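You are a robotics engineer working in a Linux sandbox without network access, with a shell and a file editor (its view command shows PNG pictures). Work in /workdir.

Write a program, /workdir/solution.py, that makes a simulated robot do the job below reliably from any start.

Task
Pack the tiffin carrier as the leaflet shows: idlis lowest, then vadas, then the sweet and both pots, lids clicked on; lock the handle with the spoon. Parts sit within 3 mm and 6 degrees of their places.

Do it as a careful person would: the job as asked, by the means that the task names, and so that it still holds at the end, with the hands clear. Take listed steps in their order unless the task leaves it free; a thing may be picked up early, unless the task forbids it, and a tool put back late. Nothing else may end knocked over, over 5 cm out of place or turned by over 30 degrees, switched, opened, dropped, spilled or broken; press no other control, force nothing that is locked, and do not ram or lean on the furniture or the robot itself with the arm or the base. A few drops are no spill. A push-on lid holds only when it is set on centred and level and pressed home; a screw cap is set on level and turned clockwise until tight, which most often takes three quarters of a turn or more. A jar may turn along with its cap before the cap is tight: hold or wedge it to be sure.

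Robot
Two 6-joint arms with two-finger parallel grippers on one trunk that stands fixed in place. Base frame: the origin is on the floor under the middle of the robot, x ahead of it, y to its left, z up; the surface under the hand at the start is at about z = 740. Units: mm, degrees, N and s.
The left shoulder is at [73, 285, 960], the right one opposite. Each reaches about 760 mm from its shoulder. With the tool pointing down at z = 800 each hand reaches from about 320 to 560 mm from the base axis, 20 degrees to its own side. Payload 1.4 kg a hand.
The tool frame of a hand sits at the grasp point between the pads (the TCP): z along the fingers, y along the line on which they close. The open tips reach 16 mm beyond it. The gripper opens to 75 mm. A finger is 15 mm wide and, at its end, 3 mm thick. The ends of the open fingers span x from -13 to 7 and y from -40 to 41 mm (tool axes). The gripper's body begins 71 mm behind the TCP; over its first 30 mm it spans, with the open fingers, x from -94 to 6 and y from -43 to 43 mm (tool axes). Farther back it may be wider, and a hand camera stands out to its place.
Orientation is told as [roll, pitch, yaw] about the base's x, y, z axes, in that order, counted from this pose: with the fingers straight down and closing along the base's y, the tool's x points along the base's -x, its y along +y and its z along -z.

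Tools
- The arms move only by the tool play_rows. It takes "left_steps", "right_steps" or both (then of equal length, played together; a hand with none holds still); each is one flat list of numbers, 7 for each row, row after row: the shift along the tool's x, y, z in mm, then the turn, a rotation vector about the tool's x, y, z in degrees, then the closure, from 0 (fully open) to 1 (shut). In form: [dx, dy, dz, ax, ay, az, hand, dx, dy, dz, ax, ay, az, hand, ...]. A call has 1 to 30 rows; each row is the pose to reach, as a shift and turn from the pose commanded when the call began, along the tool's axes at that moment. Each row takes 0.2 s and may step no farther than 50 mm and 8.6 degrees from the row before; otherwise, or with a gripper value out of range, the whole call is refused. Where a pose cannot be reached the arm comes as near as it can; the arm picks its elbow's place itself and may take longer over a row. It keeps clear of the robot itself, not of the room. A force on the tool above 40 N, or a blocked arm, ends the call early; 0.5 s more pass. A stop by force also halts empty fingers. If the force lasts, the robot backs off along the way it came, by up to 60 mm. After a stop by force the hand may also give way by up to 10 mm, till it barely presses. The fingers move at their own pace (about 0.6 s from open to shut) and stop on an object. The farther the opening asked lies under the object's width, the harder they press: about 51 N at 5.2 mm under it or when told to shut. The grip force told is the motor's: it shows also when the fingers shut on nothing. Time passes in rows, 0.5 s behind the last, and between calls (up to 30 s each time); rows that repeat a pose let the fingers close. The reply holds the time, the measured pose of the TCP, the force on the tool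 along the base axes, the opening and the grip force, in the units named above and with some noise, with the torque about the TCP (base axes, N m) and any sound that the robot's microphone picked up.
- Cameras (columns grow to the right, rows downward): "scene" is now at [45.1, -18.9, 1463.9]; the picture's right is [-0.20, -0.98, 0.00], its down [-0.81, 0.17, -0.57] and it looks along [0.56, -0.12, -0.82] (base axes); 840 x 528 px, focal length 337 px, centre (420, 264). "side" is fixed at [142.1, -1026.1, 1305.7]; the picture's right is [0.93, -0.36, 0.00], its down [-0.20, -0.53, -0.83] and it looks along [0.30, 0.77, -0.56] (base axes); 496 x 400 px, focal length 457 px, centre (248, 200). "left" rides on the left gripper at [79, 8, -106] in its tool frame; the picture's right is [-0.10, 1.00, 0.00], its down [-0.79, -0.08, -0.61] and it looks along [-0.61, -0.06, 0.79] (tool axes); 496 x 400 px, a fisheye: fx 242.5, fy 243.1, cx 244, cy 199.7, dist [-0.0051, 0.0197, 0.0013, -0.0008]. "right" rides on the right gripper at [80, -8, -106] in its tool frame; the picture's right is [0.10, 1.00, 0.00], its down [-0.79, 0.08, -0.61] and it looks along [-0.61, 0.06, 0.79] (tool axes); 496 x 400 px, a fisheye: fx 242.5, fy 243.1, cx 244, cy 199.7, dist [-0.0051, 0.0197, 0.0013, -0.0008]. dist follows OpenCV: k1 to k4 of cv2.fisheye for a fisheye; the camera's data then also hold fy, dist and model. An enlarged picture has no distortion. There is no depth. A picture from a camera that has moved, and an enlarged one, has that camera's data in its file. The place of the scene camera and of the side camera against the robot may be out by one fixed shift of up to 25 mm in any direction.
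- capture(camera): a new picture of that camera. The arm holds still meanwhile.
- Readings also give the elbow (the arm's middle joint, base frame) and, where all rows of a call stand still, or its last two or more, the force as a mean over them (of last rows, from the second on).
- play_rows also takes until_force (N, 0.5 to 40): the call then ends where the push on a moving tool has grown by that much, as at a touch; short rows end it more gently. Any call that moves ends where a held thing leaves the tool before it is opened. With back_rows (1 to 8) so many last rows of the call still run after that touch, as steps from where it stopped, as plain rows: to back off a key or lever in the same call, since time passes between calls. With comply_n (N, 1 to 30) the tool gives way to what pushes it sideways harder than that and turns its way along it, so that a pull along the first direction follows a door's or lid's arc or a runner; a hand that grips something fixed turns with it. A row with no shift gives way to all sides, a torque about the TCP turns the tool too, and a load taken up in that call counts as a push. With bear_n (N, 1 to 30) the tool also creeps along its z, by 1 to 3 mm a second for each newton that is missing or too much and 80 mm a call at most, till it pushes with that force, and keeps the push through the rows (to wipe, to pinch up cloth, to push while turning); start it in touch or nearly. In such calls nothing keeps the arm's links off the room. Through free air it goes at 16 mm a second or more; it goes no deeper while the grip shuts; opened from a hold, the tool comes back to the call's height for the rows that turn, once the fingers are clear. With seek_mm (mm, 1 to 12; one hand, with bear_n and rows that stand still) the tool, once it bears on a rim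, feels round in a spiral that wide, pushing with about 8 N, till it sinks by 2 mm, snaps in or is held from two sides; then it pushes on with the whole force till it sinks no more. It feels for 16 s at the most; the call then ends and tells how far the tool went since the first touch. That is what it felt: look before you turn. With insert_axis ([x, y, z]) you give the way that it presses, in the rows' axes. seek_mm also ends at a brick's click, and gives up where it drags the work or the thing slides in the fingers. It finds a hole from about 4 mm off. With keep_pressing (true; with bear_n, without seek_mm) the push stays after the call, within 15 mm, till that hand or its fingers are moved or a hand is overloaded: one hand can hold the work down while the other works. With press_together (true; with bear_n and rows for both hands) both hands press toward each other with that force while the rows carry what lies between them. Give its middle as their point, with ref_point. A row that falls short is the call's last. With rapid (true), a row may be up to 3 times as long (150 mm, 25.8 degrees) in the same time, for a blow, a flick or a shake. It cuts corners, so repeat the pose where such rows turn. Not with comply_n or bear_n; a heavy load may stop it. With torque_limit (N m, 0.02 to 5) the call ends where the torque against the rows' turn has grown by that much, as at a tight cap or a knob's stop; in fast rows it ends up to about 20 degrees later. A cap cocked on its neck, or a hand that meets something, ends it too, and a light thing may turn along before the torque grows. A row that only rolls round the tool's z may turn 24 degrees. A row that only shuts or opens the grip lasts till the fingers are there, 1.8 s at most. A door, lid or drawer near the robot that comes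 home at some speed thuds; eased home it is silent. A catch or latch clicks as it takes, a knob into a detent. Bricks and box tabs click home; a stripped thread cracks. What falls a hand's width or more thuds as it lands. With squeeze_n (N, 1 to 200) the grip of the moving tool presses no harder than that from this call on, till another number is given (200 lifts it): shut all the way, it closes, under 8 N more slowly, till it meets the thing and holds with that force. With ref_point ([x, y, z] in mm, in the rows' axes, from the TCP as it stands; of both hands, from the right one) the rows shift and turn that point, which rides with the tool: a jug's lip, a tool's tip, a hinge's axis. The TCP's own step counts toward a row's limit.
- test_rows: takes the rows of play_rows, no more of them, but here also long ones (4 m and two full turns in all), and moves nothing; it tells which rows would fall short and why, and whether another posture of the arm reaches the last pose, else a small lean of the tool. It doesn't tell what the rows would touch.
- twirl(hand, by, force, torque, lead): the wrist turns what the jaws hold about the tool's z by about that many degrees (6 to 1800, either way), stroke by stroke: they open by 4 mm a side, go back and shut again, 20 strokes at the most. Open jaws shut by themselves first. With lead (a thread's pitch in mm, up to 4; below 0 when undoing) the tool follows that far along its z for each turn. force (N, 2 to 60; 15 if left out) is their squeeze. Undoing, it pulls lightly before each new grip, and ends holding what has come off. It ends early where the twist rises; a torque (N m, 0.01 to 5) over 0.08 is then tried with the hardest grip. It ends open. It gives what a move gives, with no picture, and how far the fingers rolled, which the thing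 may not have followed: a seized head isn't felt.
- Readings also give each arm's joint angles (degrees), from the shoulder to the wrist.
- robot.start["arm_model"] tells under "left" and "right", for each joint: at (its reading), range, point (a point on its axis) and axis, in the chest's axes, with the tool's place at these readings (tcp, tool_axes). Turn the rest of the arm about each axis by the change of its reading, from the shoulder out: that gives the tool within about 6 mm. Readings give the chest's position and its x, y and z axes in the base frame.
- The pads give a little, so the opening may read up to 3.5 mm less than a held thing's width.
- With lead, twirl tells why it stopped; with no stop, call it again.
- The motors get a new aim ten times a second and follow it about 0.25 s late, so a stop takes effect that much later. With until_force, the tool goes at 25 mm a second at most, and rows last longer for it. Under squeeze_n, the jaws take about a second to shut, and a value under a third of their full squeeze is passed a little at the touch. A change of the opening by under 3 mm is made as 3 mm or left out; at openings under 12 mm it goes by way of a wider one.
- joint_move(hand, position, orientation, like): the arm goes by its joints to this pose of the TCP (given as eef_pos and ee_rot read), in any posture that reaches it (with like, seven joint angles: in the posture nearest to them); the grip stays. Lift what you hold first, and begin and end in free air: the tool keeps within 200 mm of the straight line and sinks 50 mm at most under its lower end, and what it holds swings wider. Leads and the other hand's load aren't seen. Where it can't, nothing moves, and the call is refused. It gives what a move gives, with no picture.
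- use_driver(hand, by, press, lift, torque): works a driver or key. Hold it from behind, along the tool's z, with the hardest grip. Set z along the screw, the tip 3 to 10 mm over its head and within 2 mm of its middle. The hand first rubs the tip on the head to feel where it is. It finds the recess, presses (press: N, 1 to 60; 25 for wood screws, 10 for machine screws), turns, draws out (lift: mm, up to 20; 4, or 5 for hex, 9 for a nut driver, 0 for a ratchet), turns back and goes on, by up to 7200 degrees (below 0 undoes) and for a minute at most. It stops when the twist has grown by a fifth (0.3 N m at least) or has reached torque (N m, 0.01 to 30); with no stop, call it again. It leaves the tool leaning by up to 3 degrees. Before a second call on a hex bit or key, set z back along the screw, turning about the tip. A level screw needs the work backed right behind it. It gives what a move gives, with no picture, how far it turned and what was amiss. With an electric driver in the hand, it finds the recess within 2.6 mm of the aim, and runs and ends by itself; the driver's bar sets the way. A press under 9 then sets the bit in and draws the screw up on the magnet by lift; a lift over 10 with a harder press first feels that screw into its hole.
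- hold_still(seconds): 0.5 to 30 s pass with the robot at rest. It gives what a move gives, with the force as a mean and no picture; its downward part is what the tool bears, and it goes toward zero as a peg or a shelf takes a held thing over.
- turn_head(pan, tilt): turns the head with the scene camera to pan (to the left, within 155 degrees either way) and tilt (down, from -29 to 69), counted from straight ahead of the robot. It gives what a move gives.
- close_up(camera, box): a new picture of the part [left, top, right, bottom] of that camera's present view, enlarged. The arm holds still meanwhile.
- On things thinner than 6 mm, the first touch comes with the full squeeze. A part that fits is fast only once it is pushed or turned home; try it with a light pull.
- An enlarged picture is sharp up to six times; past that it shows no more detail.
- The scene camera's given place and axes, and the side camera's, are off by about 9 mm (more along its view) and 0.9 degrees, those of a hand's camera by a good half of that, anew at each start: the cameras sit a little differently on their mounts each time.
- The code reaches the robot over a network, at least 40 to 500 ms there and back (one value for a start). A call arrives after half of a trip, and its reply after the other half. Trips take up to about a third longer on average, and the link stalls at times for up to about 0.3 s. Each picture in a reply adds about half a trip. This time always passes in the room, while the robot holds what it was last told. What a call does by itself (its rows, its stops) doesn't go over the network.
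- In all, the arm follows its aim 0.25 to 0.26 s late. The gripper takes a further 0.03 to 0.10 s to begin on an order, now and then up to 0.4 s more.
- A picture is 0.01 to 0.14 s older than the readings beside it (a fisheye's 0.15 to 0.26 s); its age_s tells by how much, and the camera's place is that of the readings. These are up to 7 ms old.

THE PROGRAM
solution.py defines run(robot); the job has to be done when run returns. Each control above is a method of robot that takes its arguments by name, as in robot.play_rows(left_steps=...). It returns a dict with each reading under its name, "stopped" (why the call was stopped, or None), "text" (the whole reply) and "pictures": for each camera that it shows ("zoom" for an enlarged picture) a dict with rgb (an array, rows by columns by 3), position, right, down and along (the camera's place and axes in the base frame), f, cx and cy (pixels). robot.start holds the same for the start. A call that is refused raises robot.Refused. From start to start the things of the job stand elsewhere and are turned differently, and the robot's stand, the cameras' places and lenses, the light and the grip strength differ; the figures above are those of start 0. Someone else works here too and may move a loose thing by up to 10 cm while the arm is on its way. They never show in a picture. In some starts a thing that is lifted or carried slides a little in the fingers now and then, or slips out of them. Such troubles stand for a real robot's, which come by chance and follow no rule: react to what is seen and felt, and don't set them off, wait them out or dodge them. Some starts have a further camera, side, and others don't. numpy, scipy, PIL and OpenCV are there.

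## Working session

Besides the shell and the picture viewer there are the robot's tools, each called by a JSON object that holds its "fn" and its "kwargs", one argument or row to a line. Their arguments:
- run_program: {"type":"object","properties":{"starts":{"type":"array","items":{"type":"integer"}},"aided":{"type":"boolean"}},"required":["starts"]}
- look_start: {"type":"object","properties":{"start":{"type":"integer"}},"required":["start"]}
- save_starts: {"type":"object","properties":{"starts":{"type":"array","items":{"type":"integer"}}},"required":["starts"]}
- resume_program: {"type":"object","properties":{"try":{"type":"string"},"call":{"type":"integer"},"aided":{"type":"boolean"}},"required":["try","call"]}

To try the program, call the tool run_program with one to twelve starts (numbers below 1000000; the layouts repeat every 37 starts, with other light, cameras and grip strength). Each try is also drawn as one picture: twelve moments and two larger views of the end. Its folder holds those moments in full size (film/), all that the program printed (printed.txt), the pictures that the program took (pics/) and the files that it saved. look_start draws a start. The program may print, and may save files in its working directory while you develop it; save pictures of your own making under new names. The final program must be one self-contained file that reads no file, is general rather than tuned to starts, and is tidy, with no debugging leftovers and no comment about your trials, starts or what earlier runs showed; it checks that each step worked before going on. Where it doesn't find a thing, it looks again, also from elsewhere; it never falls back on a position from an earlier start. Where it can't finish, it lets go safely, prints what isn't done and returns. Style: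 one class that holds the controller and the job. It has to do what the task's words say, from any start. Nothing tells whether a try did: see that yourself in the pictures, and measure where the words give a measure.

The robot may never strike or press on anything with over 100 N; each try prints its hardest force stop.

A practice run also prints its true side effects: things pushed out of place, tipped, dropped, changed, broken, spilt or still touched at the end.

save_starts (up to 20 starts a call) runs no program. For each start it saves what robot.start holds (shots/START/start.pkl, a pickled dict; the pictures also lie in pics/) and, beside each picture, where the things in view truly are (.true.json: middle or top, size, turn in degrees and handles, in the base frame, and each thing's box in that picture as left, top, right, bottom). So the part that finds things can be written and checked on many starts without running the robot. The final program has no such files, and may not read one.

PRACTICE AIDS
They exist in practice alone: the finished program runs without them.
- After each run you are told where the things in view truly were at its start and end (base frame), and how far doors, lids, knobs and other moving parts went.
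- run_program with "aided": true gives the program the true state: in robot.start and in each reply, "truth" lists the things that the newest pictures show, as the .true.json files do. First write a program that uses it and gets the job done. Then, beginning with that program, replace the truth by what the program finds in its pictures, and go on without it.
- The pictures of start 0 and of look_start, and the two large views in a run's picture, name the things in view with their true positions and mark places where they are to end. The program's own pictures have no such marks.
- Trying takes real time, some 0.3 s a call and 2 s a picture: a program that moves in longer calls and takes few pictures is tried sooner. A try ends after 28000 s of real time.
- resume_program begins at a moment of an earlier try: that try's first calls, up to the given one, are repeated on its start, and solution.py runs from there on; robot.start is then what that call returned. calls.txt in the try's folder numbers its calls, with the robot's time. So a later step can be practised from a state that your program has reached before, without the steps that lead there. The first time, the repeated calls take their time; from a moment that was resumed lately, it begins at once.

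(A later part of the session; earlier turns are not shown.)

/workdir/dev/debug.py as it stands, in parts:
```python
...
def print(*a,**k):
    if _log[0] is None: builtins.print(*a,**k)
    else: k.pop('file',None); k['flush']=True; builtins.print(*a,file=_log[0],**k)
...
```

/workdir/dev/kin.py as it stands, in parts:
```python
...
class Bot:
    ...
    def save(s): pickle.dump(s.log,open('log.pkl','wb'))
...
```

```bash
cd /workdir; cat src/i_carry.py
```

```text
    # ------------------------------------------------------------ choosing grips and places

    def hover(self, thing, grip):
        """How far above a grip the fingertips are well clear of the thing."""
        return min(thing.shape.height, 60 + grip[2, 3]) - moved(grip, [0, 0, 15])[2] + 24

    def opening(self, thing):
        """How wide the fingers go round a thing; in a tin there is little room."""
        return thing.shape.width + 7 if thing.parent is not None and thing.shape.pinch else thing.shape.opening

    def best_of(self, hand, thing, grip, poses, points, rises, gap):
        """Of these poses of a thing, the one in which a grip has most room: that room and the pose."""
        best = (-5.0, None)
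        for T in sorted(poses, key=lambda T: abs(wrap(heading(-(T @ grip)[:, 0]) - heading(T[:3, 3] - SHOULDER[hand])))):
            own = moved(T, thing.shape.skin[::3]) if thing.shape.height > 45 else None
            room = self.room_along(hand, [raised(T @ grip, rises[0])], gap, points, own, best[0])
            if room > best[0]:
                room = min(room, self.room_along(hand, [raised(T @ grip, rise) for rise in rises[1:]], gap, points,
                                                 None, best[0]))
            if room > best[0]:
                best = (room, T)
            if room > 14:
                break
        return best

    def ways_to_take(self, thing, ways, at=None):
        """Rates hands and grips for a thing as it lies, or as it would lie at another pose."""
        at = thing.pose if at is None else at
        points, rated = self.things_skin([thing], at[:3, 3]), []
        for way in ways:
            rise = self.hover(thing, way.grip)
            room, T = self.best_of(way.hand, thing, way.grip, [at @ S for S in turns_of(thing.shape)],
                                   points, (0, rise, rise / 2), self.opening(thing))
            if T is not None:
                rated.append(SimpleNamespace(**{**vars(way), "take_room": room, "symmetry": inverse(at) @ T}))
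        return rated

    def ways_to_put(self, thing, ways, place, rise):
        """Rates hands and grips for setting a thing down at a place, coming from this high above; the best first."""
        points, rated = self.things_skin([thing], place[:3, 3]), []
        for way in ways:
            room, T = self.best_of(way.hand, thing, way.grip, [place @ S for S in turns_of(thing.shape)],
                                   points, (0, rise, rise / 3, 2 * rise / 3), thing.shape.width + 6)
            if T is not None:
                rated.append(SimpleNamespace(**{**vars(way), "put_room": room, "place": T}))
        return sorted(rated, key=lambda way: -way.put_room)

    def tuned(self, thing, way, rise):
        """Searches round a way of setting down a round thing for the turn, lean and pad point with most room."""
        pinch, place, points = thing.shape.pinch, way.place, self.things_skin([thing], way.place[:3, 3])
        here = np.r_[0, to_polar(way.grip)[4:], 0]
        low, high = [-40, -10, -pinch.side, -pinch.play], [40, 50, pinch.side, pinch.play]
        for scale in (1, 1, 1, 0.5, 0.5):
            for trial in np.unique(np.clip(here + scale * np.array(list(product(
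                    (-5, 0, 5), (-4, 0, 4), (-2, 0, 2), (-2, 0, 2)))), low, high), axis=0):
                T, grip = place @ pose(yaw=trial[0]), pinch.grip(*trial[1:])
                room = self.room_along(way.hand, [raised(T @ grip, rise * share) for share in (0, 1, 0.33, 0.67)],
                                       thing.shape.width + 6, points, floor=way.put_room + 0.1)
                if room > way.put_room + 0.1:
                    here, way = trial, SimpleNamespace(hand=way.hand, grip=grip, place=T, put_room=room)
        return way

    @staticmethod
    def merit(way):
        """Room counts most; then an upright hand, whose camera sees more."""
        return (min(way.take_room, 8) + min(way.put_room, 12) + 0.1 * min(way.take_room, way.put_room, 20)
                - 0.03 * abs(lean(way.grip) - 160))

    @staticmethod
    def all_ways(grips, hands=HANDS):
        return [SimpleNamespace(hand=hand, grip=grip) for hand in hands for grip in grips]

    def keep_free(self):
        """Circles on the table that must stay free round the frame: its own, and that of the leaning hand."""
        spot = self.frame_place
        return [] if spot is None else [(spot[:3, 3], 66.0), (moved(spot, [0, -135, 0]), 35.0)]

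    def spots(self, thing):
        """Free places on the table for a thing, those with most room round them and nearest to it first."""
        shape, space = thing.shape, self.view.space([other for other in self.things if other is not thing])
        spine = np.outer(np.linspace(-1, 1, 7), [shape.footprint[:, 0].max() - shape.breadth, 0, 0])
        zones, options = [] if thing is self.frame else self.keep_free(), []
        for x, y in product(range(240, 660, 20), range(-600, 440, 20)):
            for yaw in range(0, shape.period or 1, 30) if space([x, y])[0] > shape.breadth + 14 else ():
                T = pose((x, y, TABLE), yaw=yaw)
                room = min([space(moved(T, spine)).min()] + [
                    np.linalg.norm((moved(T, spine) - centre)[:, :2], axis=1).min() - radius
                    for centre, radius in zones]) - shape.breadth
                if room > 14:
                    options.append((min(room, 45) - 0.08 * np.linalg.norm(T[:3, 3] - thing.position), T))
        return [T for _, T in sorted(options, key=lambda option: -option[0])]

    def way_to_table(self, thing, ways, wanted=()):
        """One of these ways, with a free spot to put the thing from which one of the wanted ways can take it."""
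        for spot in self.spots(thing):
            if wanted and not any(way.take_room > 8 for way in self.ways_to_take(thing, wanted[:4], spot)):
                continue
            way = max(self.ways_to_put(thing, ways, spot, 40), key=self.merit, default=None)
            if way is not None and way.put_room > 8:
                return way
        raise Trouble(f"no free spot for the {thing.kind}")

    def move_aside(self, thing, wanted=()):
        """Moves a thing to a free spot, from which one of the wanted ways can take it."""
        ways = sorted(self.ways_to_take(thing, self.all_ways(thing.shape.grips)), key=lambda way: -way.take_room)
        if not ways or ways[0].take_room < 3:
            self.pull_nearer(thing)
            return
        ways = [way for way in ways if way.take_room >= min(10, 0.7 * ways[0].take_room)]
        way = self.way_to_table(thing, ways[::1 + len(ways) // 10], wanted)
        if self.take(thing, way):
            self.put_on_table(way.hand, way.place)

    def fetch(self, thing, place, rise, hands=HANDS, grips=None):
        """Takes a thing up in a grip that suits its place, by way of the table if need be.

        Returns the hand, and the turn against its place with which the thing is to be set down.
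        """
        for _ in range(7):
            spot = place()
            ways = self.ways_to_put(thing, self.all_ways(grips or thing.shape.grips, hands), spot, rise)
            if ways and thing.shape.pinch and ways[0].put_room < 9:
                firsts = ways[:2] + [way for way in ways[2:] if way.hand != ways[0].hand][:2] + ways[2:8:3]
                ways = sorted(ways + [self.tuned(thing, way, rise) for way in firsts], key=lambda way: -way.put_room)
            if not ways or ways[0].put_room < 1:
                raise Trouble(f"no grip suits the {thing.kind}'s place")
            ways = [way for way in ways if way.put_room >= min(9, 0.75 * ways[0].put_room)]
            way = max(self.ways_to_take(thing, ways), key=self.merit, default=None)
            if way is None or way.take_room < (3 if thing.parent is None else 1):
                self.move_aside(thing, ways)
            elif self.take(thing, way):
                return way.hand, inverse(spot) @ way.place
        raise Trouble(f"could not take up the {thing.kind}")

    # ------------------------------------------------------------ taking and putting

    def shut_on(self, hand, thing):
        """Shuts the fingers on a thing; returns whether they hold it."""
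        arm, shape = self.arms[hand], thing.shape
        if shape.squeeze > SOFT:
            self.set_gap(hand, 0, squeeze_n=shape.squeeze)
            return shape.least_gap < arm.gap < shape.width + 5
        # A squeeze limit is passed at the touch; an opening just under the food's width is not.
        for under in (1.5, 2.4, 3.4):
            self.set_gap(hand, shape.width - under, squeeze_n=SOFT)
            if self.reply[hand + "_finger_force"] > 2.2:
                return arm.gap < shape.width + 2
            self.set_gap(hand, shape.width + 4)
        return False

    def grasp(self, thing, way):
        """Grips a thing; returns False, knowing anew where it lies, if that did not work."""
        hand, arm = way.hand, self.arms[way.hand]
        self.make_way(hand)
        self.world.rename(thing, way.symmetry)
        planned, rise = thing.pose @ way.grip, self.hover(thing, way.grip)
        self.set_gap(hand, self.opening(thing))
        self.travel(hand, raised(planned, rise))
        if not self.look_at(hand, thing) and thing.parent is None:
            self.find_again(thing)
            return False
        if self.strayed(thing.pose @ way.grip, planned) > 14:
            return False
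        for height in (rise, min(rise, 18)):
            if self.miss(hand, raised(thing.pose @ way.grip, height)) > 5:
                self.reach(hand, raised(thing.pose @ way.grip, height), within=2)
                if not self.look_at(hand, thing) and thing.parent is None and height == rise:
                    self.find_again(thing)
                    return False
        self.settle(hand, raised(thing.pose @ way.grip, min(rise, 18)), within=2)
        self.reach(hand, thing.pose @ way.grip, within=0.9 if thing.shape.pinch else 1.4, step=5)
        if not self.shut_on(hand, thing):
            self.set_gap(hand, self.opening(thing))
            self.glide(hand, raised(arm.pose, rise))
            self.world.loosen(thing, [6, 6, 0.2, 0.1, 0.1, 6])
            return False
        self.world.attach(thing, arm)
        self.held[hand] = thing
        self.world.loosen(thing, [1.2, 1.2, 0.6, 1.5, 1.5, 1.5])
        self.world.constrain(arm, thing, way.grip, [self.FREE, 0.5] + [self.FREE] * 4)
        return True

    @staticmethod
    def strayed(A, B):
        way = to_vector(inverse(A) @ B)
        return max(np.linalg.norm(way[:3]), np.linalg.norm(way[3:]))

    def take(self, thing, way):
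        if not self.grasp(thing, way):
            return False
        self.lift_clear(way.hand)
        self.look_at_load(way.hand)
        return True

    def lift_clear(self, hand):
        """Draws the hand straight up; a load between the uprights until it is above what it was set on."""
        arm, load, height = self.arms[hand], self.held[hand], 30.0
        if load not in (None, self.frame) and np.linalg.norm((load.position - self.frame.position)[:2]) < 60:
            top = TABLE + UPRIGHT_TOP if load.shape.radius > 50 else self.tins[-1].position[2] + TIN_HEIGHT
            height = max(top + 15 - load.position[2], 5)
        self.glide(hand, raised(arm.pose, height), step=6)

    def look_at_load(self, hand):
        """Measures how a thing sits in the fingers, unless the camera has a tin's rim edge-on."""
        thing = self.held[hand]
        if thing.kind != "tin" or lean(thing.local) > 143:
            self.world.loosen(thing, [0.5] * 6)
            self.look_at(hand, thing)

    def tool_for(self, hand, place):
        """Where the tool has to be for its load to be at a place."""
        return place @ inverse(self.held[hand].local)

    def release(self, hand, rise, extra=6.0):
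        """Opens the fingers a little and draws the hand straight up."""
        arm, width = self.arms[hand], self.held[hand].shape.width
        self.let_go(hand)
        self.set_gap(hand, max(arm.gap, width) + extra)
        start = arm.pose
        self.play(hand, [raised(start, height) for height in np.r_[2:13:3, 18:rise:8, rise]])

    def put_on_table(self, hand, place):
        thing = self.held[hand]
        self.travel(hand, raised(self.tool_for(hand, place), 35))
        self.look_at_load(hand)
        self.reach(hand, raised(self.tool_for(hand, place), 7), within=2)
        self.glide(hand, raised(self.tool_for(hand, place), -2.5), step=2)
        self.release(hand, self.hover(thing, inverse(thing.local)), 14)
        self.world.loosen(thing, [2, 2, 3, 3, 3, 2])
        self.stand(thing)
        if not self.look_at(hand, thing):
            self.find_again(thing)

    def pull_nearer(self, thing):
        """Drags a tin by the inside of its rim, or the lid by its top, toward the nearer shoulder."""
        if thing.kind not in ("tin", "lid") or thing.parent is not None:
            raise Trouble(f"the {thing.kind} is out of reach")
        hand = min(HANDS, key=lambda hand: np.linalg.norm(thing.position - SHOULDER[hand]))
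        radius, height, pad, press = (54, TIN_HEIGHT, (6.5, 0), 0) if thing.kind == "tin" else (40, 7.5, (6.5, 15), 6)
        outward, points = heading(thing.position - SHOULDER[hand]), self.things_skin([thing], thing.position)
        space = self.view.space([other for other in self.things if other is not thing])
        touch = lambda way, tilt: grip(thing.position + radius * way + height * UP, pad, outward, tilt)
        options = []
        for off, length, tilt in product(range(-45, 46, 15), (30, 50, 70, 90), (40, 44, 48, 52, 56)):
            way = -along(outward + off)
            if space(thing.position + np.outer(np.linspace(10, length, 8), way)).min() > thing.shape.breadth + 5:
                stroke = [raised(touch(way, tilt), 35)] + [shifted(touch(way, tilt), far * way) for far in (0, length / 2, length)]
                room = self.room_along(hand, stroke, 0, points)
                if room > 2:
                    options.append((length * np.cos(off * DEG) + 3 * min(room, 12) - 0.2 * abs(off), way, length, tilt))
        if not options:
            raise Trouble(f"the {thing.kind} is out of reach")
        _, way, length, tilt = max(options, key=lambda option: option[0])
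        self.make_way(hand)
        self.set_gap(hand, 0, squeeze_n=10)
        planned = touch(way, tilt)
        self.travel(hand, raised(planned, 35))
        if not self.look_at(hand, thing):
            self.find_again(thing)
        elif self.strayed(touch(way, tilt), planned) < 14:
            self.reach(hand, raised(touch(way, tilt), 20), within=3)
            start = raised(touch(way, tilt), -press)
            self.reach(hand, start, within=press + 2, step=4, tries=3)
            self.glide(hand, shifted(start, length * way), step=5)
            self.glide(hand, raised(shifted(start, (length - 3) * way), 45))
            self.world.rename(thing, pose(inverse(thing.pose)[:3, :3] @ (length * way)))
            self.world.loosen(thing, [8, 8, 0, 0, 0, 3])
            if not self.look_at(hand, thing):
                self.find_again(thing)
```

```bash
cd /workdir; cat src/j_job.py
```

```text
    # ------------------------------------------------------------ the job: frame and tins

    def choose(self, kind):
        """The thing that the present step is about: the nearest one of its kind, and the same on a new attempt."""
        if self.current is None:
            self.current = min(self.loose(kind), key=lambda thing: np.linalg.norm(thing.position - self.frame.position))
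        return self.current

    def in_way(self, spaces):
        """How far each thing is from being in the way of the work at the frame's place."""
        (centre, radius), (side, side_radius) = self.keep_free()
        return {thing: min(space(centre)[0] - radius, space(side)[0] - side_radius if thing.shape.height > 26 else self.FREE)
                for thing, space in spaces.items()}

    def spaces(self):
        return {thing: self.view.space([thing], edge=False) for thing in self.things if thing is not self.frame}

    def choose_frame_place(self):
        """Where both arms can work on the frame, with few things in the way."""
        duties = [("left", grip(BACK + [0, 0, height], (2, 13), 90, 30)) for height in (20, 130)]
        duties += [("right", grip(np.array([20, -53, 262]), (-8, -7), 200, 30))]
        duties += [("right", grip(np.array([x, 0, SPOON_SEAT]), (4, 14), 180, 38)) for x in (75, 235)]
        spaces, edge, options = self.spaces(), self.view.space([]), []
        for x, y, yaw in product(range(380, 581, 10), range(-180, 121, 10), (0, -12, 12, -24, 24)):
            spot = self.frame_place = pose((x, y, TABLE), yaw=heading([x, y] - SHOULDER["left"][:2]) - 90 + yaw)
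            if edge(spot[:3, 3])[0] < 80:
                continue
            gaps = self.in_way(spaces)
            in_way = [thing for thing, gap in gaps.items() if gap < 12]
            if any(not thing.shape.grips or thing.kind in ("idli", "vada") for thing in in_way):
                continue
            margin = min(joint_margin(self.joints(hand, spot @ T)) for hand, T in duties)
            room = min(gap for gap in gaps.values() if gap >= 12)
            if margin > 5:
                options.append((0.7 * min(margin, 24) + 0.2 * min(room, 40) - 5 * len(in_way) - 0.15 * abs(yaw), spot))
        if not options:
            raise Trouble("no place for the frame within reach of both arms")
        self.frame_place = max(options, key=lambda option: option[0])[1]

    def set_up_frame(self):
        self.current = self.frame
        self.choose_frame_place()
        spot = self.frame_place
        for _ in range(10):
            gaps = self.in_way(self.spaces())
            thing = min((thing for thing in gaps if thing.shape.grips), key=gaps.get)
            if gaps[thing] < 9:
                self.move_aside(thing)
                continue
            hand, turned = self.fetch(self.frame, lambda: spot, 30)
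            self.put_on_table(hand, spot @ turned)
            if np.linalg.norm(self.frame.position - spot[:3, 3]) < 10:
                self.world.rename(self.frame, turned)
                return
        raise Trouble("could not set the frame in its place")

    def lower(self, hand, place, heights, watch, within=0.7):
        """Lowers a load in stages toward its place, lining it up anew at each; returns False if it is held up."""
        for height in heights:
            goal = lambda: raised(self.tool_for(hand, place()), height)
            if self.miss(hand, goal()) > 5 and not self.feel(hand, goal()):
                return False
            for _ in range(3):
                self.world.loosen(self.held[hand], [0.3] * 6)
                watch()
                miss = self.miss(hand, goal())
                self.reach(hand, goal(), within, step=3)
                if miss < 2.5:
                    break
        return True

    def seat(self, hand, place, depth=3.0):
        """Sets the load down from just above its place; returns how far above that it came to rest."""
        goal = self.tool_for(hand, place)
        self.glide(hand, raised(goal, -depth), step=1.5)
        self.note("seat", self.arms[hand].position - goal[:3, 3])
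        return self.arms[hand].position[2] - goal[2, 3]

    def nudged(self):
        """Allows for the frame having slid a little under a touch."""
        self.world.loosen(self.frame, [1.2, 1.2, 0, 0, 0, 0.8])

    def watcher(self, cameras, things, centre, half):
        """A function that measures things from these cameras round a point of the frame; the first must be seen."""
        def watch():
            seen = [thing for camera in cameras for thing in self.look(camera, things, moved(self.frame.pose, centre), half)]
            if things[0] not in seen:
                raise Trouble(f"the {things[0].kind} is not where it was")
        return watch

    def leave_on_frame(self, hand, turned, rise, extra):
        """Lets go of a part of the carrier, which from now on goes with the frame."""
        thing = self.held[hand]
        self.release(hand, rise, extra)
        self.world.attach(thing, self.frame)
        self.world.rename(thing, turned)
        self.world.loosen(thing, [1, 1, 2, 1.5, 1.5, 1])
        self.nudged()

    def confirm_seat(self, thing, seen, height):
        """Checks that a part was seen lying level in the middle of the frame at this height."""
        off = to_vector(pose(-height * UP) @ thing.local)
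        self.note(thing.kind, "off", off)
        if thing not in seen or np.abs(off[:3]).max() > 2.8 or lean(thing.local) > 2.5:
            raise Trouble(f"the {thing.kind} is not seated")
        self.rest_on(thing, self.frame, height)

    def stack_tin(self, level):
        tin, frame = self.choose("tin"), self.frame
        floor = BASE_FLOOR + level * TIN_PITCH
        over = UPRIGHT_TOP - floor
        upright_grips = [grip for grip in tin.shape.grips if lean(grip) > 147]
        hand, turned = self.fetch(tin, lambda: raised(frame.pose, floor), over + 20, grips=upright_grips)
        place = lambda: raised(frame.pose, floor) @ turned

        def watch():
            self.look(hand, [tin, frame])
            if frame not in self.look(hand, [tin, frame] + self.tins[-1:], moved(tin.pose, 10 * UP), 105) and \
                    tin.position[2] > TABLE + UPRIGHT_TOP and not self.look_at("scene", frame):
                raise Trouble("the frame is not where it was")

        self.travel(hand, raised(self.tool_for(hand, place()), over + 20))
        for _ in range(3):
            if self.lower(hand, place, (over + 18, over + 5, over - 22), watch) and \
                    self.lower(hand, place, (10,), watch, within=1.2):
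                break
            self.lift_clear(hand)
            self.nudged()
            self.world.loosen(tin, [2] * 6)
        else:
            raise Trouble("the tin does not go down the uprights")
        self.seat(hand, place())
        self.leave_on_frame(hand, turned, 50, 14)
        self.confirm_seat(tin, self.inspect(hand, tin, [frame]), floor)
        self.buried |= set(self.contents() if self.tins else ())
        self.tins.append(tin)

    def inspect(self, hand, top, others):
        """Looks down on the topmost part and on other things; returns those that were found."""
        centre = moved(top.pose, 0.5 * top.shape.height * UP)
        azimuth = heading(centre - SHOULDER[hand])
        self.travel(hand, self.viewpoint(hand, centre, [aimed(azimuth, tilt)[:, 2] for tilt in (6, 16, 26)], (180, 220, 260)))
        return self.look(hand, [top] + others, centre, 85)

    # ------------------------------------------------------------ the job: what goes into the tins

    def contents(self):
        return [thing for thing in self.things if thing.parent is self.tins[-1]]

    def set_in(self, thing, support, spot, hands=HANDS):
        """Sets a thing down in the topmost tin, at a spot of that tin or of a pot in it; returns the hand."""
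        tin = self.tins[-1]
        over = tin.position[2] + TIN_HEIGHT - moved(support.pose, spot)[2]
        hand, turned = self.fetch(thing, lambda: support.pose @ pose(spot), over + 15, hands)
        place = lambda: support.pose @ pose(spot) @ turned
        self.travel(hand, raised(self.tool_for(hand, place()), over + 12))
        watch = self.watcher([hand], [tin, thing] + self.contents(), tin.local[:3, 3] + 45 * UP, 85)
        if not self.lower(hand, place, (over + 10, 18), watch):
            raise Trouble(f"something is in the way of the {thing.kind}")
        self.reach(hand, raised(self.tool_for(hand, place()), 5), 0.7, step=3)
        self.seat(hand, place(), 1.0)
        self.release(hand, over + 8)
        self.world.attach(thing, tin)
        self.world.loosen(thing, [1.5, 1.5, 2, 3, 3, 1])
        if support is tin:
            self.rest_on(thing, tin, TIN_FLOOR)
        self.nudged()
        return hand

    def check_tin(self, hand, thing):
        """Measures all that lies in the topmost tin; this thing must be among it."""
        for piece in self.contents():
            self.world.loosen(piece, [1, 1, 0, 0, 0, 0])
        others = [thing] + [piece for piece in self.contents() if piece is not thing]
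        if thing not in self.inspect(hand, self.tins[-1], others):
            self.fallen = hand, thing
            raise Trouble(f"the {thing.kind} does not lie in the tin as it should")

    def pusher(self, piece, way, yaw, tilt, side):
        """The pose in which the shut fingertips touch a round piece so as to push it this way."""
        R, shape = aimed(yaw, tilt, side), piece.shape
        tips = FINGERTIPS @ R.T
        lift = 7 - tips[:, 2].min()
        rings = shape.skin[::32]
        ahead = tips @ way + np.interp(tips[:, 2] + lift, rings[:, 2], rings[:, 0], right=-self.FREE)
        touch = tips[ahead > ahead.max() - 0.4].mean(0)
        touch += way * (ahead.max() - touch @ way)
        return pose(piece.position + [-touch[0], -touch[1], lift], R)

    def push(self, hand, piece, spot):
        """Slides a piece toward a spot of its tin with the shut fingers, a long way only in part; False if there is no room."""
        tin = self.tins[-1]
        aim = lambda: (moved(tin.pose, spot) - piece.position) * [1, 1, 0]
        way, length = unit(aim()), np.linalg.norm(aim())
        length = length if length < 12 else 0.7 * length
        points, best = self.things_skin([piece], piece.position), (0.0, None)
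        for facing, tilts in ((180, (36, 41, 46)), (0, (20, 35, 45)), (90, (0, 20, 35)), (-90, (0, 20, 35))):
            for off, tilt, side in product((0, -10, 10, -20, 20), tilts, (0, -7, 7)):
                angles = heading(way) + facing + off, tilt, side
                T = self.pusher(piece, way, *angles)
                stroke = [shifted(T, way * length), shifted(T, -3 * way), raised(T, 25), raised(T, 55)]
                room = min(self.room_along(hand, stroke, 0, points, floor=best[0]), 8) - 0.03 * abs(off)
                best = max(best, (room, angles), key=lambda option: option[0])
        self.note("push", aim(), best[0], np.array(best[1] or 0.0) - [heading(way), 0, 0])
        if best[0] < 0.5:
            return False
        start = lambda: shifted(self.pusher(piece, way, *best[1]), -3 * way)
        self.set_gap(hand, 0, squeeze_n=10)
        self.travel(hand, raised(start(), 55))
        self.look(hand, [tin], moved(tin.pose, 45 * UP), 85)
        self.reach(hand, raised(start(), 20), 1.0)
        self.look(hand, [tin, piece], moved(tin.pose, 35 * UP), 80)
        self.reach(hand, start(), 0.8, step=3)
        end = shifted(start(), (3 + length) * way)
        self.glide(hand, end, step=1.5)
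        self.settle(hand, end, 0.7, 2)
        back = shifted(end, -3 * way)
        self.play(hand, [raised(back, height) for height in (0, 3, 8, 16, 28, 40, 52)])
        self.world.rename(piece, pose(inverse(piece.pose)[:3, :3] @ (length * way)))
        self.world.loosen(piece, np.array([1, 1, 0, 0, 0, 0]) * (1 + 0.15 * length))
        self.nudged()
        return True

    def put_piece(self, kind, spot, start=None):
        """Puts a piece at its spot of the topmost tin.

        Beside the front spots the fingers have no room round a cake: it is set down at start and pushed on.
        """
        piece, tin = self.choose(kind), self.tins[-1]
        hands = ("left",) if kind in ("idli", "vada") else HANDS
        hand = hands[0] if piece.parent is tin else self.set_in(piece, tin, spot if start is None else start, hands)
        for attempt in range(7):
            self.check_tin(hand, piece)
            off = np.linalg.norm((piece.local[:3, 3] - spot)[:2])
            self.note(kind, "off", piece.local[:3, 3] - spot)
            if off < 1.5 + 0.12 * attempt:
                return
            if not self.push(hand, piece, spot):
                if off < 2.2:
                    return
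                hand = self.set_in(piece, tin, spot if start is None else start, hands)
        if off > 2.8:
            raise Trouble(f"the {kind} is not at its place")

    def press(self, cap):
        """Presses a pot's lid straight down with the shut fingers; returns the hand and whether it clicked."""
        top = lambda: moved(cap.pose, cap.shape.height * UP)
        points = self.things_skin([cap], cap.position)

        def rated(hand, yaw, tilt):
            T = grip(top(), (4 if tilt else 0.5, 15), yaw, tilt)
            return min(self.room_along(hand, [raised(T, -5), raised(T, 40)], 0, points), 12) - 0.3 * tilt

        hand, yaw, tilt = max(product(HANDS, range(0, 360, 15), (0, 8, 16, 24, 32)), key=lambda option: rated(*option))
        arm, touch = self.arms[hand], lambda: grip(top(), (4 if tilt else 0.5, 15), yaw, tilt)
        self.make_way(hand)
        self.set_gap(hand, 0, squeeze_n=30)
        self.travel(hand, raised(touch(), 40))
        self.look(hand, [self.tins[-1], cap], top(), 80)
        self.reach(hand, raised(touch(), 5), 1.0)
        self.glide(hand, raised(touch(), -1), step=1.5)
        self.play(hand, [arm.pose] * 14, bear_n=30, insert_axis=(-UP @ self.command[hand][:3, :3]).tolist())
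        clicked = "click" in self.reply["text"]
        self.note("press", hand, tilt, (arm.position - touch()[:3, 3]), self.reply[hand + "_wrist_force"], self.reply["text"][-400:])
        self.glide(hand, raised(arm.pose, 40))
        self.nudged()
        return hand, clicked

    def cap_pot(self, spot):
        cap = self.choose("cap")
        pot = min((thing for thing in self.contents() if thing.kind == "pot"),
                  key=lambda pot: np.linalg.norm(pot.local[:3, 3] - spot))
        for _ in range(3):
            self.check_tin(self.set_in(cap, pot, (CAP_SEAT + 3) * UP), cap)
            self.note("cap on pot", to_vector(inverse(pot.pose) @ cap.pose))
            hand, clicked = self.press(cap)
            self.world.loosen(cap, [1, 1, 3, 2, 2, 0])
            self.check_tin(hand, cap)
            self.note("cap on pot", to_vector(inverse(pot.pose) @ cap.pose))
            if clicked:
                return
        raise Trouble("a pot's lid does not click on")

    # ------------------------------------------------------------ the job: closing the carrier

    def put_lid(self):
        """The lid only just fits between the uprights: it goes down beside them and slides in."""
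        lid, frame = self.choose("lid"), self.frame
        over = UPRIGHT_TOP - LID_SEAT
        hand, turned = self.fetch(lid, lambda: raised(frame.pose, LID_SEAT), over + 15)
        place = lambda aside=0.0: frame.pose @ pose((0, aside, LID_SEAT)) @ turned
        aside = 26 * np.sign(moved(inverse(frame.pose), SHOULDER[hand])[1])
        watch = self.watcher([hand, "scene"], [frame, self.tins[-1], lid], (LID_SEAT + 25) * UP, 100)
        self.travel(hand, raised(self.tool_for(hand, place(aside)), over + 15))
        if not (self.lower(hand, partial(place, aside), (over + 12, 18), watch) and self.lower(hand, place, (14,), watch)):
            raise Trouble("the lid does not go between the uprights")
        self.seat(hand, place())
        self.leave_on_frame(hand, pose(), 45, 12)
        self.confirm_seat(lid, self.inspect(hand, lid, [frame]), LID_SEAT)
        self.buried |= set(self.contents())

    def watch_from_side(self, busy):
        """Sets the left camera where it sees the near upright's top from the side, clear of the right hand's poses."""
        centre = moved(self.frame.pose, [UPRIGHT_X - 15, 0, SPOON_SEAT])
        ways = [self.frame.pose[:3, :3] @ aimed(yaw, tilt)[:, 2] for yaw in (90, 75) for tilt in (52, 62)]
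        avoid = np.vstack([moved(T, GRIPPER_SKIN) for T in busy])
        self.travel("left", self.viewpoint("left", centre, ways, (200, 240, 280), avoid))

    def put_handle(self):
        handle, frame = self.choose("handle"), self.frame
        over = UPRIGHT_TOP - HANDLE_SEAT
        hand, turned = self.fetch(handle, lambda: raised(frame.pose, HANDLE_SEAT), over + 15, ("right",))
        place = lambda: raised(frame.pose, HANDLE_SEAT) @ turned
        self.travel(hand, raised(self.tool_for(hand, place()), over + 15))
        self.watch_from_side([self.tool_for(hand, place())])
        watch = self.watcher([hand, "left"], [frame, handle], [20, 0, UPRIGHT_TOP - 10], 100)
        for _ in range(4):
            if self.lower(hand, place, (over + 10, over + 3), watch, within=0.5) and self.lower(hand, place, (7,), watch, 1.2):
                break
            self.lift_clear(hand)
            self.nudged()
            self.world.loosen(handle, [2] * 6)
        else:
            raise Trouble("the handle does not go over the uprights")
        self.seat(hand, place())
        self.leave_on_frame(hand, turned, 40, 14)
        centre = moved(frame.pose, HANDLE_SEAT * UP)
        self.confirm_seat(handle, self.look("left", [frame, handle], centre, 100) + self.look(hand, [frame, handle]), HANDLE_SEAT)

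    def spoon_at(self, tip, rise=0.0):
        """The spoon's pose on its way through the uprights, by the place of its tip along the frame."""
        return self.frame.pose @ pose((tip + SPOON_TIP, 0, SPOON_SEAT + rise), yaw=180)

    def thread_spoon(self):
        """Takes the spoon by its neck and threads it through both uprights, as far as the fingers let it."""
        spoon, frame, hand = self.choose("spoon"), self.frame, "right"
        neck = [grip(np.array([SPOON_NECK + 8, 0, 3]), (4.5, 13.5), 0, tilt) for tilt in (34, 38)]
        self.fetch(spoon, lambda: self.spoon_at(UPRIGHT_X + 20), 20, (hand,), neck)
        self.travel(hand, self.tool_for(hand, self.spoon_at(UPRIGHT_X + 22, 8)))
        self.watch_from_side([self.tool_for(hand, self.spoon_at(tip)) for tip in (-70, 0, 80)])
        # Each stop lies just before or just behind something that the tip has to pass.
        stops = ((UPRIGHT_X + 16, 3), (UPRIGHT_X + 5, 1.2), (UPRIGHT_X - 8, 1.2), (34, 1), (-34, 1), (-UPRIGHT_X + 7, 1), (-UPRIGHT_X - 7, 1))
        for tip, rise in stops:
            watch = self.watcher(["left", "scene"], [frame, spoon], [(tip + UPRIGHT_X) / 2 + 15, 0, SPOON_SEAT - 10], 125)
            before = frame.position
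            if not self.lower(hand, partial(self.spoon_at, tip, rise), (0,), watch, within=0.6):
                raise Trouble("the spoon does not go through the uprights")
            self.note("spoon", to_vector(inverse(self.spoon_at(tip)) @ spoon.pose), frame.position - before)
        self.leave_on_frame(hand, pose(), 30, 10)

    def push_spoon_home(self):
        spoon, hand = next(thing for thing in self.things if thing.kind == "spoon"), "right"
        bowl = lambda: spoon.pose @ grip(np.array([-75, 0, 4]), (1, 9), 0, 36)
        watch = self.watcher(["left", "scene"], [spoon, self.frame], [40, 0, SPOON_SEAT - 10], 125)
        for _ in range(4):
            self.world.loosen(spoon, [1.5, 0.5, 0.5, 1, 0.5, 0.5])
            watch()
            short = spoon.local[0, 3] - SPOON_HOME
            self.note("spoon", to_vector(inverse(self.spoon_at(SPOON_HOME - SPOON_TIP)) @ spoon.pose))
            if abs(short) < 1.3:
                return
            self.set_gap(hand, 44)
            self.reach(hand, raised(bowl(), 25), 1.5)
            self.reach(hand, bowl(), 0.7, step=4)
            self.set_gap(hand, 0, squeeze_n=12)
            end = shifted(self.arms[hand].pose, -short * self.frame.pose[:3, 0])
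            self.reach(hand, end, 0.6, step=1.5)
            self.set_gap(hand, 44)
            self.glide(hand, raised(end, 30))
            self.world.rename(spoon, pose((short, 0, 0)))
            self.nudged()
        raise Trouble("the spoon is not pushed home")

    # ------------------------------------------------------------ the job as a whole

    def note(self, *words):
        pass

    def get_ready(self):
        for hand in HANDS:
            self.park(hand)
        self.find_all()

    def steps(self):
        """The job in the leaflet's order: what each step is called, and the step."""
        steps = [("finding the parts", self.get_ready),
                 ("checking the hands", lambda: [self.calibrate(hand) for hand in HANDS]),
                 ("the frame", self.set_up_frame)]
        for level, kind in enumerate(("idli", "vada")):
            steps += [(f"the tin for the {kind}s", partial(self.stack_tin, level)),
                      (f"the first {kind}", partial(self.put_piece, kind, FRONT_LEFT, np.array([-12.6, 15, TIN_FLOOR]))),
                      (f"the second {kind}", partial(self.put_piece, kind, FRONT_RIGHT, np.array([12.6, 15, TIN_FLOOR]))),
                      (f"the third {kind}", partial(self.put_piece, kind, BACK))]
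        return steps + [
            ("the top tin", partial(self.stack_tin, 2)),
            ("the sweet", partial(self.put_piece, "laddoo", BACK)),
            ("the first pot", partial(self.put_piece, "pot", FRONT_LEFT)),
            ("the second pot", partial(self.put_piece, "pot", FRONT_RIGHT)),
            ("the first pot's lid", partial(self.cap_pot, FRONT_LEFT)),
            ("the second pot's lid", partial(self.cap_pot, FRONT_RIGHT)),
            ("the carrier's lid", self.put_lid),
            ("the handle", self.put_handle),
            ("threading the spoon", self.thread_spoon),
            ("pushing the spoon home", self.push_spoon_home),
            ("clearing the hands", lambda: [self.park(hand) for hand in HANDS[::-1]])]

    def attempt(self, step):
        self.current = None
        step()

    def pack(self):
        for _, step in self.steps():
            self.attempt(step)
```

```bash
cd /workdir; cat dev/debug.py dev/go.py dev/mock.py dev/see.py dev/core.py
```

```text
exec(open('/workdir/dev/core.py').read())
import traceback, builtins
_log=[None]
def print(*a,**k):
    if _log[0] is None: builtins.print(*a,**k)
    else: k.pop('file',None); k['flush']=True; builtins.print(*a,file=_log[0],**k)
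_match=match; LAST=[None,0]
def match(*a,**k):
    LAST[0]=_match(*a,**k); LAST[1]+=1; return LAST[0]
class Counter:
    """counts calls, keeps the newest truth"""
    def __init__(s,robot,n=0): s.r=robot; s.n=n; s.start=robot.start; s.Refused=robot.Refused; s.truth=robot.start.get('truth'); s.t=0; s.pics=0
    def __getattr__(s,name):
        f=getattr(s.r,name)
        def g(**k):
            s.n+=1
            r=f(**k)
            if r.get('truth'): s.truth=r['truth']
            s.t=r.get('time',s.t)
            if r.get('stopped'): print(f'   #{s.n} STOPPED {name}:',r['stopped'])
            for line in r.get('text','').split('\n'):
                if any(w in line.lower() for w in ('sound','click','thud','heard','left the','slip','slid')): print(f'   #{s.n} TEXT',line[:300])
            return r
        return g
def fmt(a,p=1): return '['+' '.join(f'{x:.{p}f}' for x in np.ravel(a))+']'
class Debug(TiffinPacker):
    def name(s,b):
        if b.kind is None: return 'fingers'
        return b.kind+str([t for t in s.things if t.kind==b.kind].index(b))
    def picture(s,camera,*a,**k):
        lens=super().picture(camera,*a,**k); lens['n']=s.robot.n; lens['over']=np.clip(lens['rgb'].astype(float),0,255).astype(np.uint8).copy(); return lens
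    def measure(s,camera,lens,body,shape,screens,*a,**k):
        LAST[0]=None; sp=np.sqrt(np.diag(s.world.spread(body,s.cameras[camera])))
        Tc=inverse(s.cameras[camera].pose)@body.pose; pr=s.world.spread(body,s.cameras[camera]); LAST[1]=0
        r=super().measure(camera,lens,body,shape,screens,*a,**k); f=r or LAST[0]
        if f is not None and body.kind:
            os.makedirs('dbg',exist_ok=True); fn=f"dbg/{lens['n']}.pkl"
            with open(fn,'ab') as fh:
                if fh.tell()==0: pickle.dump({**{k:v for k,v in lens.items() if k not in('rgb','image','over')},'png':cv2.imencode('.png',lens['rgb'])[1]},fh)
                pickle.dump(dict(kind=body.kind,T=Tc,prior=pr,screens=np.float32(screens),after=inverse(s.cameras[camera].pose)@body.pose,ok=r is not None,camera=camera),fh)
        if f is not None:
            print(f"      ~{lens['n']} {camera[0]} {s.name(body)} {'ok' if r else 'REJ'}{LAST[1]} sc {f.score:.2f} sh {f.line.share:.2f} su {f.surprise:.0f} ch {fmt(f.change)} pr {fmt(sp[:3])}")
            if 'over' in lens:
                draw(lens['over'],f,r is not None); os.makedirs('dbg',exist_ok=True)
                Image.fromarray(lens['over']).save(f"dbg/{lens['n']}.jpg",quality=90)
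        return r
    def note(s,*a):
        print(f'   #{s.robot.n} NOTE',*[fmt(x,2) if isinstance(x,np.ndarray) else (f'{x:.2f}' if isinstance(x,float) else x) for x in a],flush=True)
    def settle(s,hand,T,*a,**k):
        n=s.robot.n; m0=s.miss(hand,T); r=super().settle(hand,T,*a,**k)
        if s.robot.n>n: print(f'      #{s.robot.n} settle {hand} {m0:.1f}>{r:.1f} in {s.robot.n-n} off {fmt((T-s.arms[hand].pose)[:3,3])} F {fmt(s.reply[hand+"_wrist_force"])}')
        return r
    def set_gap(s,hand,gap,**o):
        super().set_gap(hand,gap,**o); print(f"      #{s.robot.n} gap {hand} {gap:.0f} {o} -> {s.arms[hand].gap} F {s.reply[hand+'_finger_force']}")
    def take(s,thing,way):
        P=to_polar(way.grip); print(f"  #{s.robot.n} TAKE {s.name(thing)} {way.hand} tilt {P[4]:.0f} side {P[5]:.0f} room {way.take_room:.0f}/{way.put_room:.0f} at {fmt(thing.position,0)}",flush=True)
        r=super().take(thing,way); print(f"  #{s.robot.n} taken {r}"+(f" in hand off {fmt(to_vector(inverse(inverse(way.grip))@thing.local))}" if r else ''),flush=True); return r
    def travel(s,hand,goal):
        n=s.robot.n; super().travel(hand,goal); print(f"      #{s.robot.n} travel {hand} to {fmt(to_polar(shifted(goal,-SHOULDER[hand])),0)} miss {s.miss(hand,goal):.1f}")
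    def report(s,rel=True):
        T=s.robot.truth or []
        f=[t for t in T if t['name']=='tiffin frame']
        for t in s.things:
            c=[x for x in T if KIND.get(x['name'])==t.kind]
            mid=moved(t.pose,[0,0,t.shape.height/2]); d=''
            if c:
                x=min(c,key=lambda x:np.linalg.norm(np.array(x['centre'])-mid)); e=mid-np.array(x['centre'])
                if np.linalg.norm(e)<60: d=fmt(e)+(f" yaw {wrap(heading(t.pose[:,0])-x['yaw'],min(t.shape.period,180)):.1f}" if t.shape.period else '')
            print('     ',s.name(t),fmt(t.position),f'{heading(t.pose[:,0]):.0f}',d)
        for h in HANDS: print('     ',h,'offsets',fmt(s.arms[h].errors[:6]),'shoulder',fmt(to_vector(s.arms[h].parent.local)-np.r_[SHOULDER[h],0,0,0]),'cam',fmt(to_vector(inverse(s.mounts[h])@s.cameras[h].local)))
    def in_frame(s):
        T=s.robot.truth or []; f=[t for t in T if t['name']=='tiffin frame']
        if not f: return
        yaw=heading(s.frame.pose[:,0]); yaw+=wrap(f[0]['yaw']-yaw,180)
        F=inverse(pose(np.r_[f[0]['centre'][:2],TABLE],yaw=yaw))
        print('   TRUE in frame:',' '.join(f"{KIND.get(t['name'],t['name'])}{fmt(moved(F,t['centre']))}y{wrap(t['yaw']-yaw,180):.0f}t{t['tilt']:.0f}" for t in T if np.linalg.norm(moved(F,t['centre'])[:2])<70))
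    def __getstate__(s):
        return {k:v for k,v in s.__dict__.items() if k not in ('robot','fields')}
def _body_state(s): return {k:v for k,v in s.__dict__.items() if k!='shape'}
def _body_set(s,d): s.__dict__.update(d); s.shape=SHAPES.get(s.kind)
Body.__getstate__=_body_state; Body.__setstate__=_body_set
import types
_mod=types.ModuleType('tiffin_dev'); sys.modules['tiffin_dev']=_mod
for _c in (Body,Arm,Estimate,PlanView,Debug): _c.__module__='tiffin_dev'; setattr(_mod,_c.__name__,_c)
def load(path,robot=None):
    n,k,J=pickle.load(open(path,'rb')); J.fields=DistanceField(FINGER,1.5),DistanceField(PALM+CAMERA_ARM,3.0)
    for a in ('frame_place','current','fallen'): J.__dict__.setdefault(a,None)
    if robot is not None: J.robot=Counter(robot,n)
    return k,J
def debug_run(robot,resume=None,until=99,extra=None):
    _log[0]=open('log.txt','w')
    first,J=(0,Debug(Counter(robot))) if resume is None else load('/workdir/runs/'+resume,robot)
    t0=time.time()
    try:
        for k,(name,step) in enumerate(J.steps()):
            if k<first: continue
            pickle.dump((J.robot.n,k,J),open(f'ck{k}.pkl','wb'))
            if k>=until: break
            print(f'STEP {k} {name} call {J.robot.n} t {J.robot.t:.0f} real {time.time()-t0:.0f} cpu {time.process_time():.0f}',flush=True)
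            J.attempt(step)
            if k<2: J.report()
            else: J.in_frame()
        print(f'END call {J.robot.n} t {J.robot.t:.0f} real {time.time()-t0:.0f}')
        if extra: extra(J)
    except Exception as e:
        print(traceback.format_exc()); builtins.print('FAILED',repr(e)); pickle.dump((J.robot.n,-1,J),open('ckfail.pkl','wb'))
# usage: go.py [RUN K] [until=N] [extra=code file]
import sys,pickle,glob
a=[x for x in sys.argv[1:] if '=' not in x]; kw=dict(x.split('=') for x in sys.argv[1:] if '=' in x)
res=None
if a:
    d=glob.glob(f'/workdir/runs/{a[0]}*')[0].split('/')[-1]; res=f'{d}/ck{a[1]}.pkl'
    import re
    for l in open(f'/workdir/runs/{d}/log.txt'):
        m=re.match(r'(STEP %s .*call|END call) (\d+)'%a[1],l)
        if m: print('resume',d,'call',m.group(2)); break
ex=open('/workdir/dev/'+kw['extra']).read() if 'extra' in kw else 'extra=None'
open('/workdir/solution.py','w').write(f"exec(open('/workdir/dev/debug.py').read())\n{ex}\ndef run(robot): debug_run(robot,{res!r},{kw.get('until',99)},extra)\n")
# perfect robot, no pictures: tests the planning alone
exec(open('/workdir/dev/core.py').read())
class Mock(TiffinPacker):
    def __init__(s,n,verbose):
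        class R: start=pickle.load(open(f'/workdir/shots/{n}/start.pkl','rb'))
        super().__init__(R); s.n=n; s.v=verbose; s.log=[]; s.rows=0
    def play(s,hand,path,**o):
        q=s.joints(hand,path[-1]); s.rows+=len(path)
        m=min(joint_margin(s.joints(hand,T)) for T in path)
        if m<0: s.log.append(f'LIMIT{m:.0f}')
        s.arms[hand].read=q; s.lead[hand]*=0; s.arms[hand].correct(); return True
    def set_gap(s,hand,gap,**o): s.arms[hand].gap=max(gap,s.w if 'squeeze_n' in o else 0); s.w=0
    def look(s,c,things,*a,**k): return things
    def look_at(s,*a,**k): return True
    def calibrate(s,h): pass
    def shut_on(s,hand,thing): s.arms[hand].gap=thing.shape.width; return True
    def press(s,cap):
        s.reply=dict(s.reply,text='click'); return super().press(cap)
    def take(s,thing,way):
        sg=s.set_gap
        def f(hand,gap,**o): s.w=thing.shape.width; sg(hand,gap,**o)
        s.set_gap=f; P=to_polar(way.grip)
        s.log.append(f"{thing.kind}:{way.hand[0]}{P[4]:.0f}/{P[5]:.0f}({way.take_room:.0f},{way.put_room:.0f})")
        r=super().take(thing,way); del s.set_gap; return r
    def pull_nearer(s,t): s.log.append('PULL'); super().pull_nearer(t)
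    def seat(s,h,p,d=0): return super().seat(h,p,0)
    def put_on_table(s,hand,place): s.log.append(f'>[{place[0,3]:.0f},{place[1,3]:.0f},{heading(place[:,0]):.0f}]'); super().put_on_table(hand,place)
    def note(s,*a):
        if a[0]=='press': s.log.append(f'press{a[1][0]}{a[2]}')
        if a[0]=='push': s.log.append(f'p{a[2]:.0f}')
    def find_all(s):
        L,top=pickle.load(open(f'/workdir/dev/layout{s.n}.pkl','rb'))
        s.view=PlanView.__new__(PlanView); s.view.top=top
        for k,T in L: s.things.append(s.world.add(Body(T,kind=k),np.ones(6)*.1))
        s.frame=s.loose('frame')[0]
if __name__=='__main__':
    import traceback
    for n in map(int,sys.argv[1:]):
        J=Mock(n,True); t0=time.time(); J.w=0
        try: J.pack()
        except Trouble as e: J.log.append('TROUBLE '+str(e)+' @'+'/'.join(f.name for f in traceback.extract_tb(e.__traceback__)[2:]))
        print(n,f'{time.time()-t0:.0f}s rows',J.rows,' '.join(J.log),flush=True)
import sys,glob,os
from PIL import Image,ImageDraw
d=glob.glob(f'/workdir/runs/{sys.argv[1]}*')[0]; ns=[]
have=sorted(int(os.path.basename(f)[:-4]) for f in glob.glob(d+'/dbg/*.jpg'))
cols=4; sc=1.
for a in sys.argv[2:]:
    if a[0]=='c': cols=int(a[1:])
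    elif a[0]=='s': sc=float(a[1:])
    elif '-' in a: lo,hi=map(int,a.split('-')); ns+=[n for n in have if lo<=n<=hi]
    else: ns.append(int(a))
ims=[Image.open(f'{d}/dbg/{n}.jpg') for n in ns]
ims=[i.resize((int(i.width*sc),int(i.height*sc)),Image.LANCZOS) for i in ims]
w=max(i.width for i in ims);h=max(i.height for i in ims);cols=min(cols,len(ims))
M=Image.new('RGB',(w*cols,h*((len(ims)+cols-1)//cols)))
for k,(n,i) in enumerate(zip(ns,ims)):
    ImageDraw.Draw(i).text((3,3),str(n),fill=(255,255,0)); M.paste(i,((k%cols)*w,(k//cols)*h))
M.save('/tmp/m.png'); print(ns)
import os; os.environ["OPENBLAS_NUM_THREADS"]="1"
import pickle, json, glob, time, sys
_src=''.join(open(f).read() for f in sorted(glob.glob('/workdir/src/*.py'))); _f=f'/tmp/all_{hash(_src)%1000 if 0 else 0}.py'; open(_f,'w').write(_src); exec(compile(_src,_f,'exec'))
np.set_printoptions(precision=2,suppress=True,linewidth=200)
from PIL import Image, ImageDraw
def grid(ims,out='/tmp/m.png',cols=4,scale=1.,labels=None):
    ims=[Image.fromarray(np.clip(i,0,255).astype(np.uint8)) for i in ims]
    if scale!=1: ims=[i.resize((int(i.width*scale),int(i.height*scale)),Image.LANCZOS) for i in ims]
    w=max(i.width for i in ims); h=max(i.height for i in ims); rows=(len(ims)+cols-1)//cols
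    M=Image.new('RGB',(w*min(cols,len(ims)),h*rows))
    for k,i in enumerate(ims):
        if labels is not None: ImageDraw.Draw(i).text((3,3),str(labels[k]),fill=(255,255,0))
        M.paste(i,((k%cols)*w,(k//cols)*h))
    M.save(out)
def draw(im,fit,ok=True):
    for u,s in zip(fit.line.pixels,fit.support):
        x,y=int(u[0]),int(u[1]); im[y,x]=im[y-1,x]=((0,255,0) if ok else (255,255,0)) if s>.4 else (255,0,255)
KIND={'tiffin frame':'frame','tiffin tin':'tin','idli':'idli','vada':'vada','chutney pot':'pot','laddoo sweet':'laddoo','tiffin lid':'lid','carrying handle':'handle','tiffin spoon':'spoon'}
def survey_data():
    out={}
    for d in glob.glob('/workdir/runs/013_start*')+glob.glob('/workdir/runs/009_start*'):
        L=pickle.load(open(d+'/log.pkl','rb')); P=[e for e in L if e['kind']=='pic' and e['h']=='scene']
        out[int(d.split('start')[1])]=([e['pic'] for e in P],P[0]['truth'] or L[0]['r']['truth'])
    return dict(sorted(out.items()))
```

```bash
cd /workdir; python -c "
from PIL import Image
i=Image.open('dev/leaflet.png'); print(i.size); i.thumbnail((1400,1400)); i.save('/tmp/m.png')"; cat shots/0/*scene*.true.json 2>/dev/null | head -c 1500; ls shots/0 shots/0/pics
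```

```text
(2558, 1831)
shots/0:
pics
start.pkl

shots/0/pics:
000_left.json
000_left.png
000_left.true.json
000_right.json
000_right.png
000_right.true.json
000_scene.json
000_scene.png
000_scene.true.json
000_side.json
000_side.png
000_side.true.json
```

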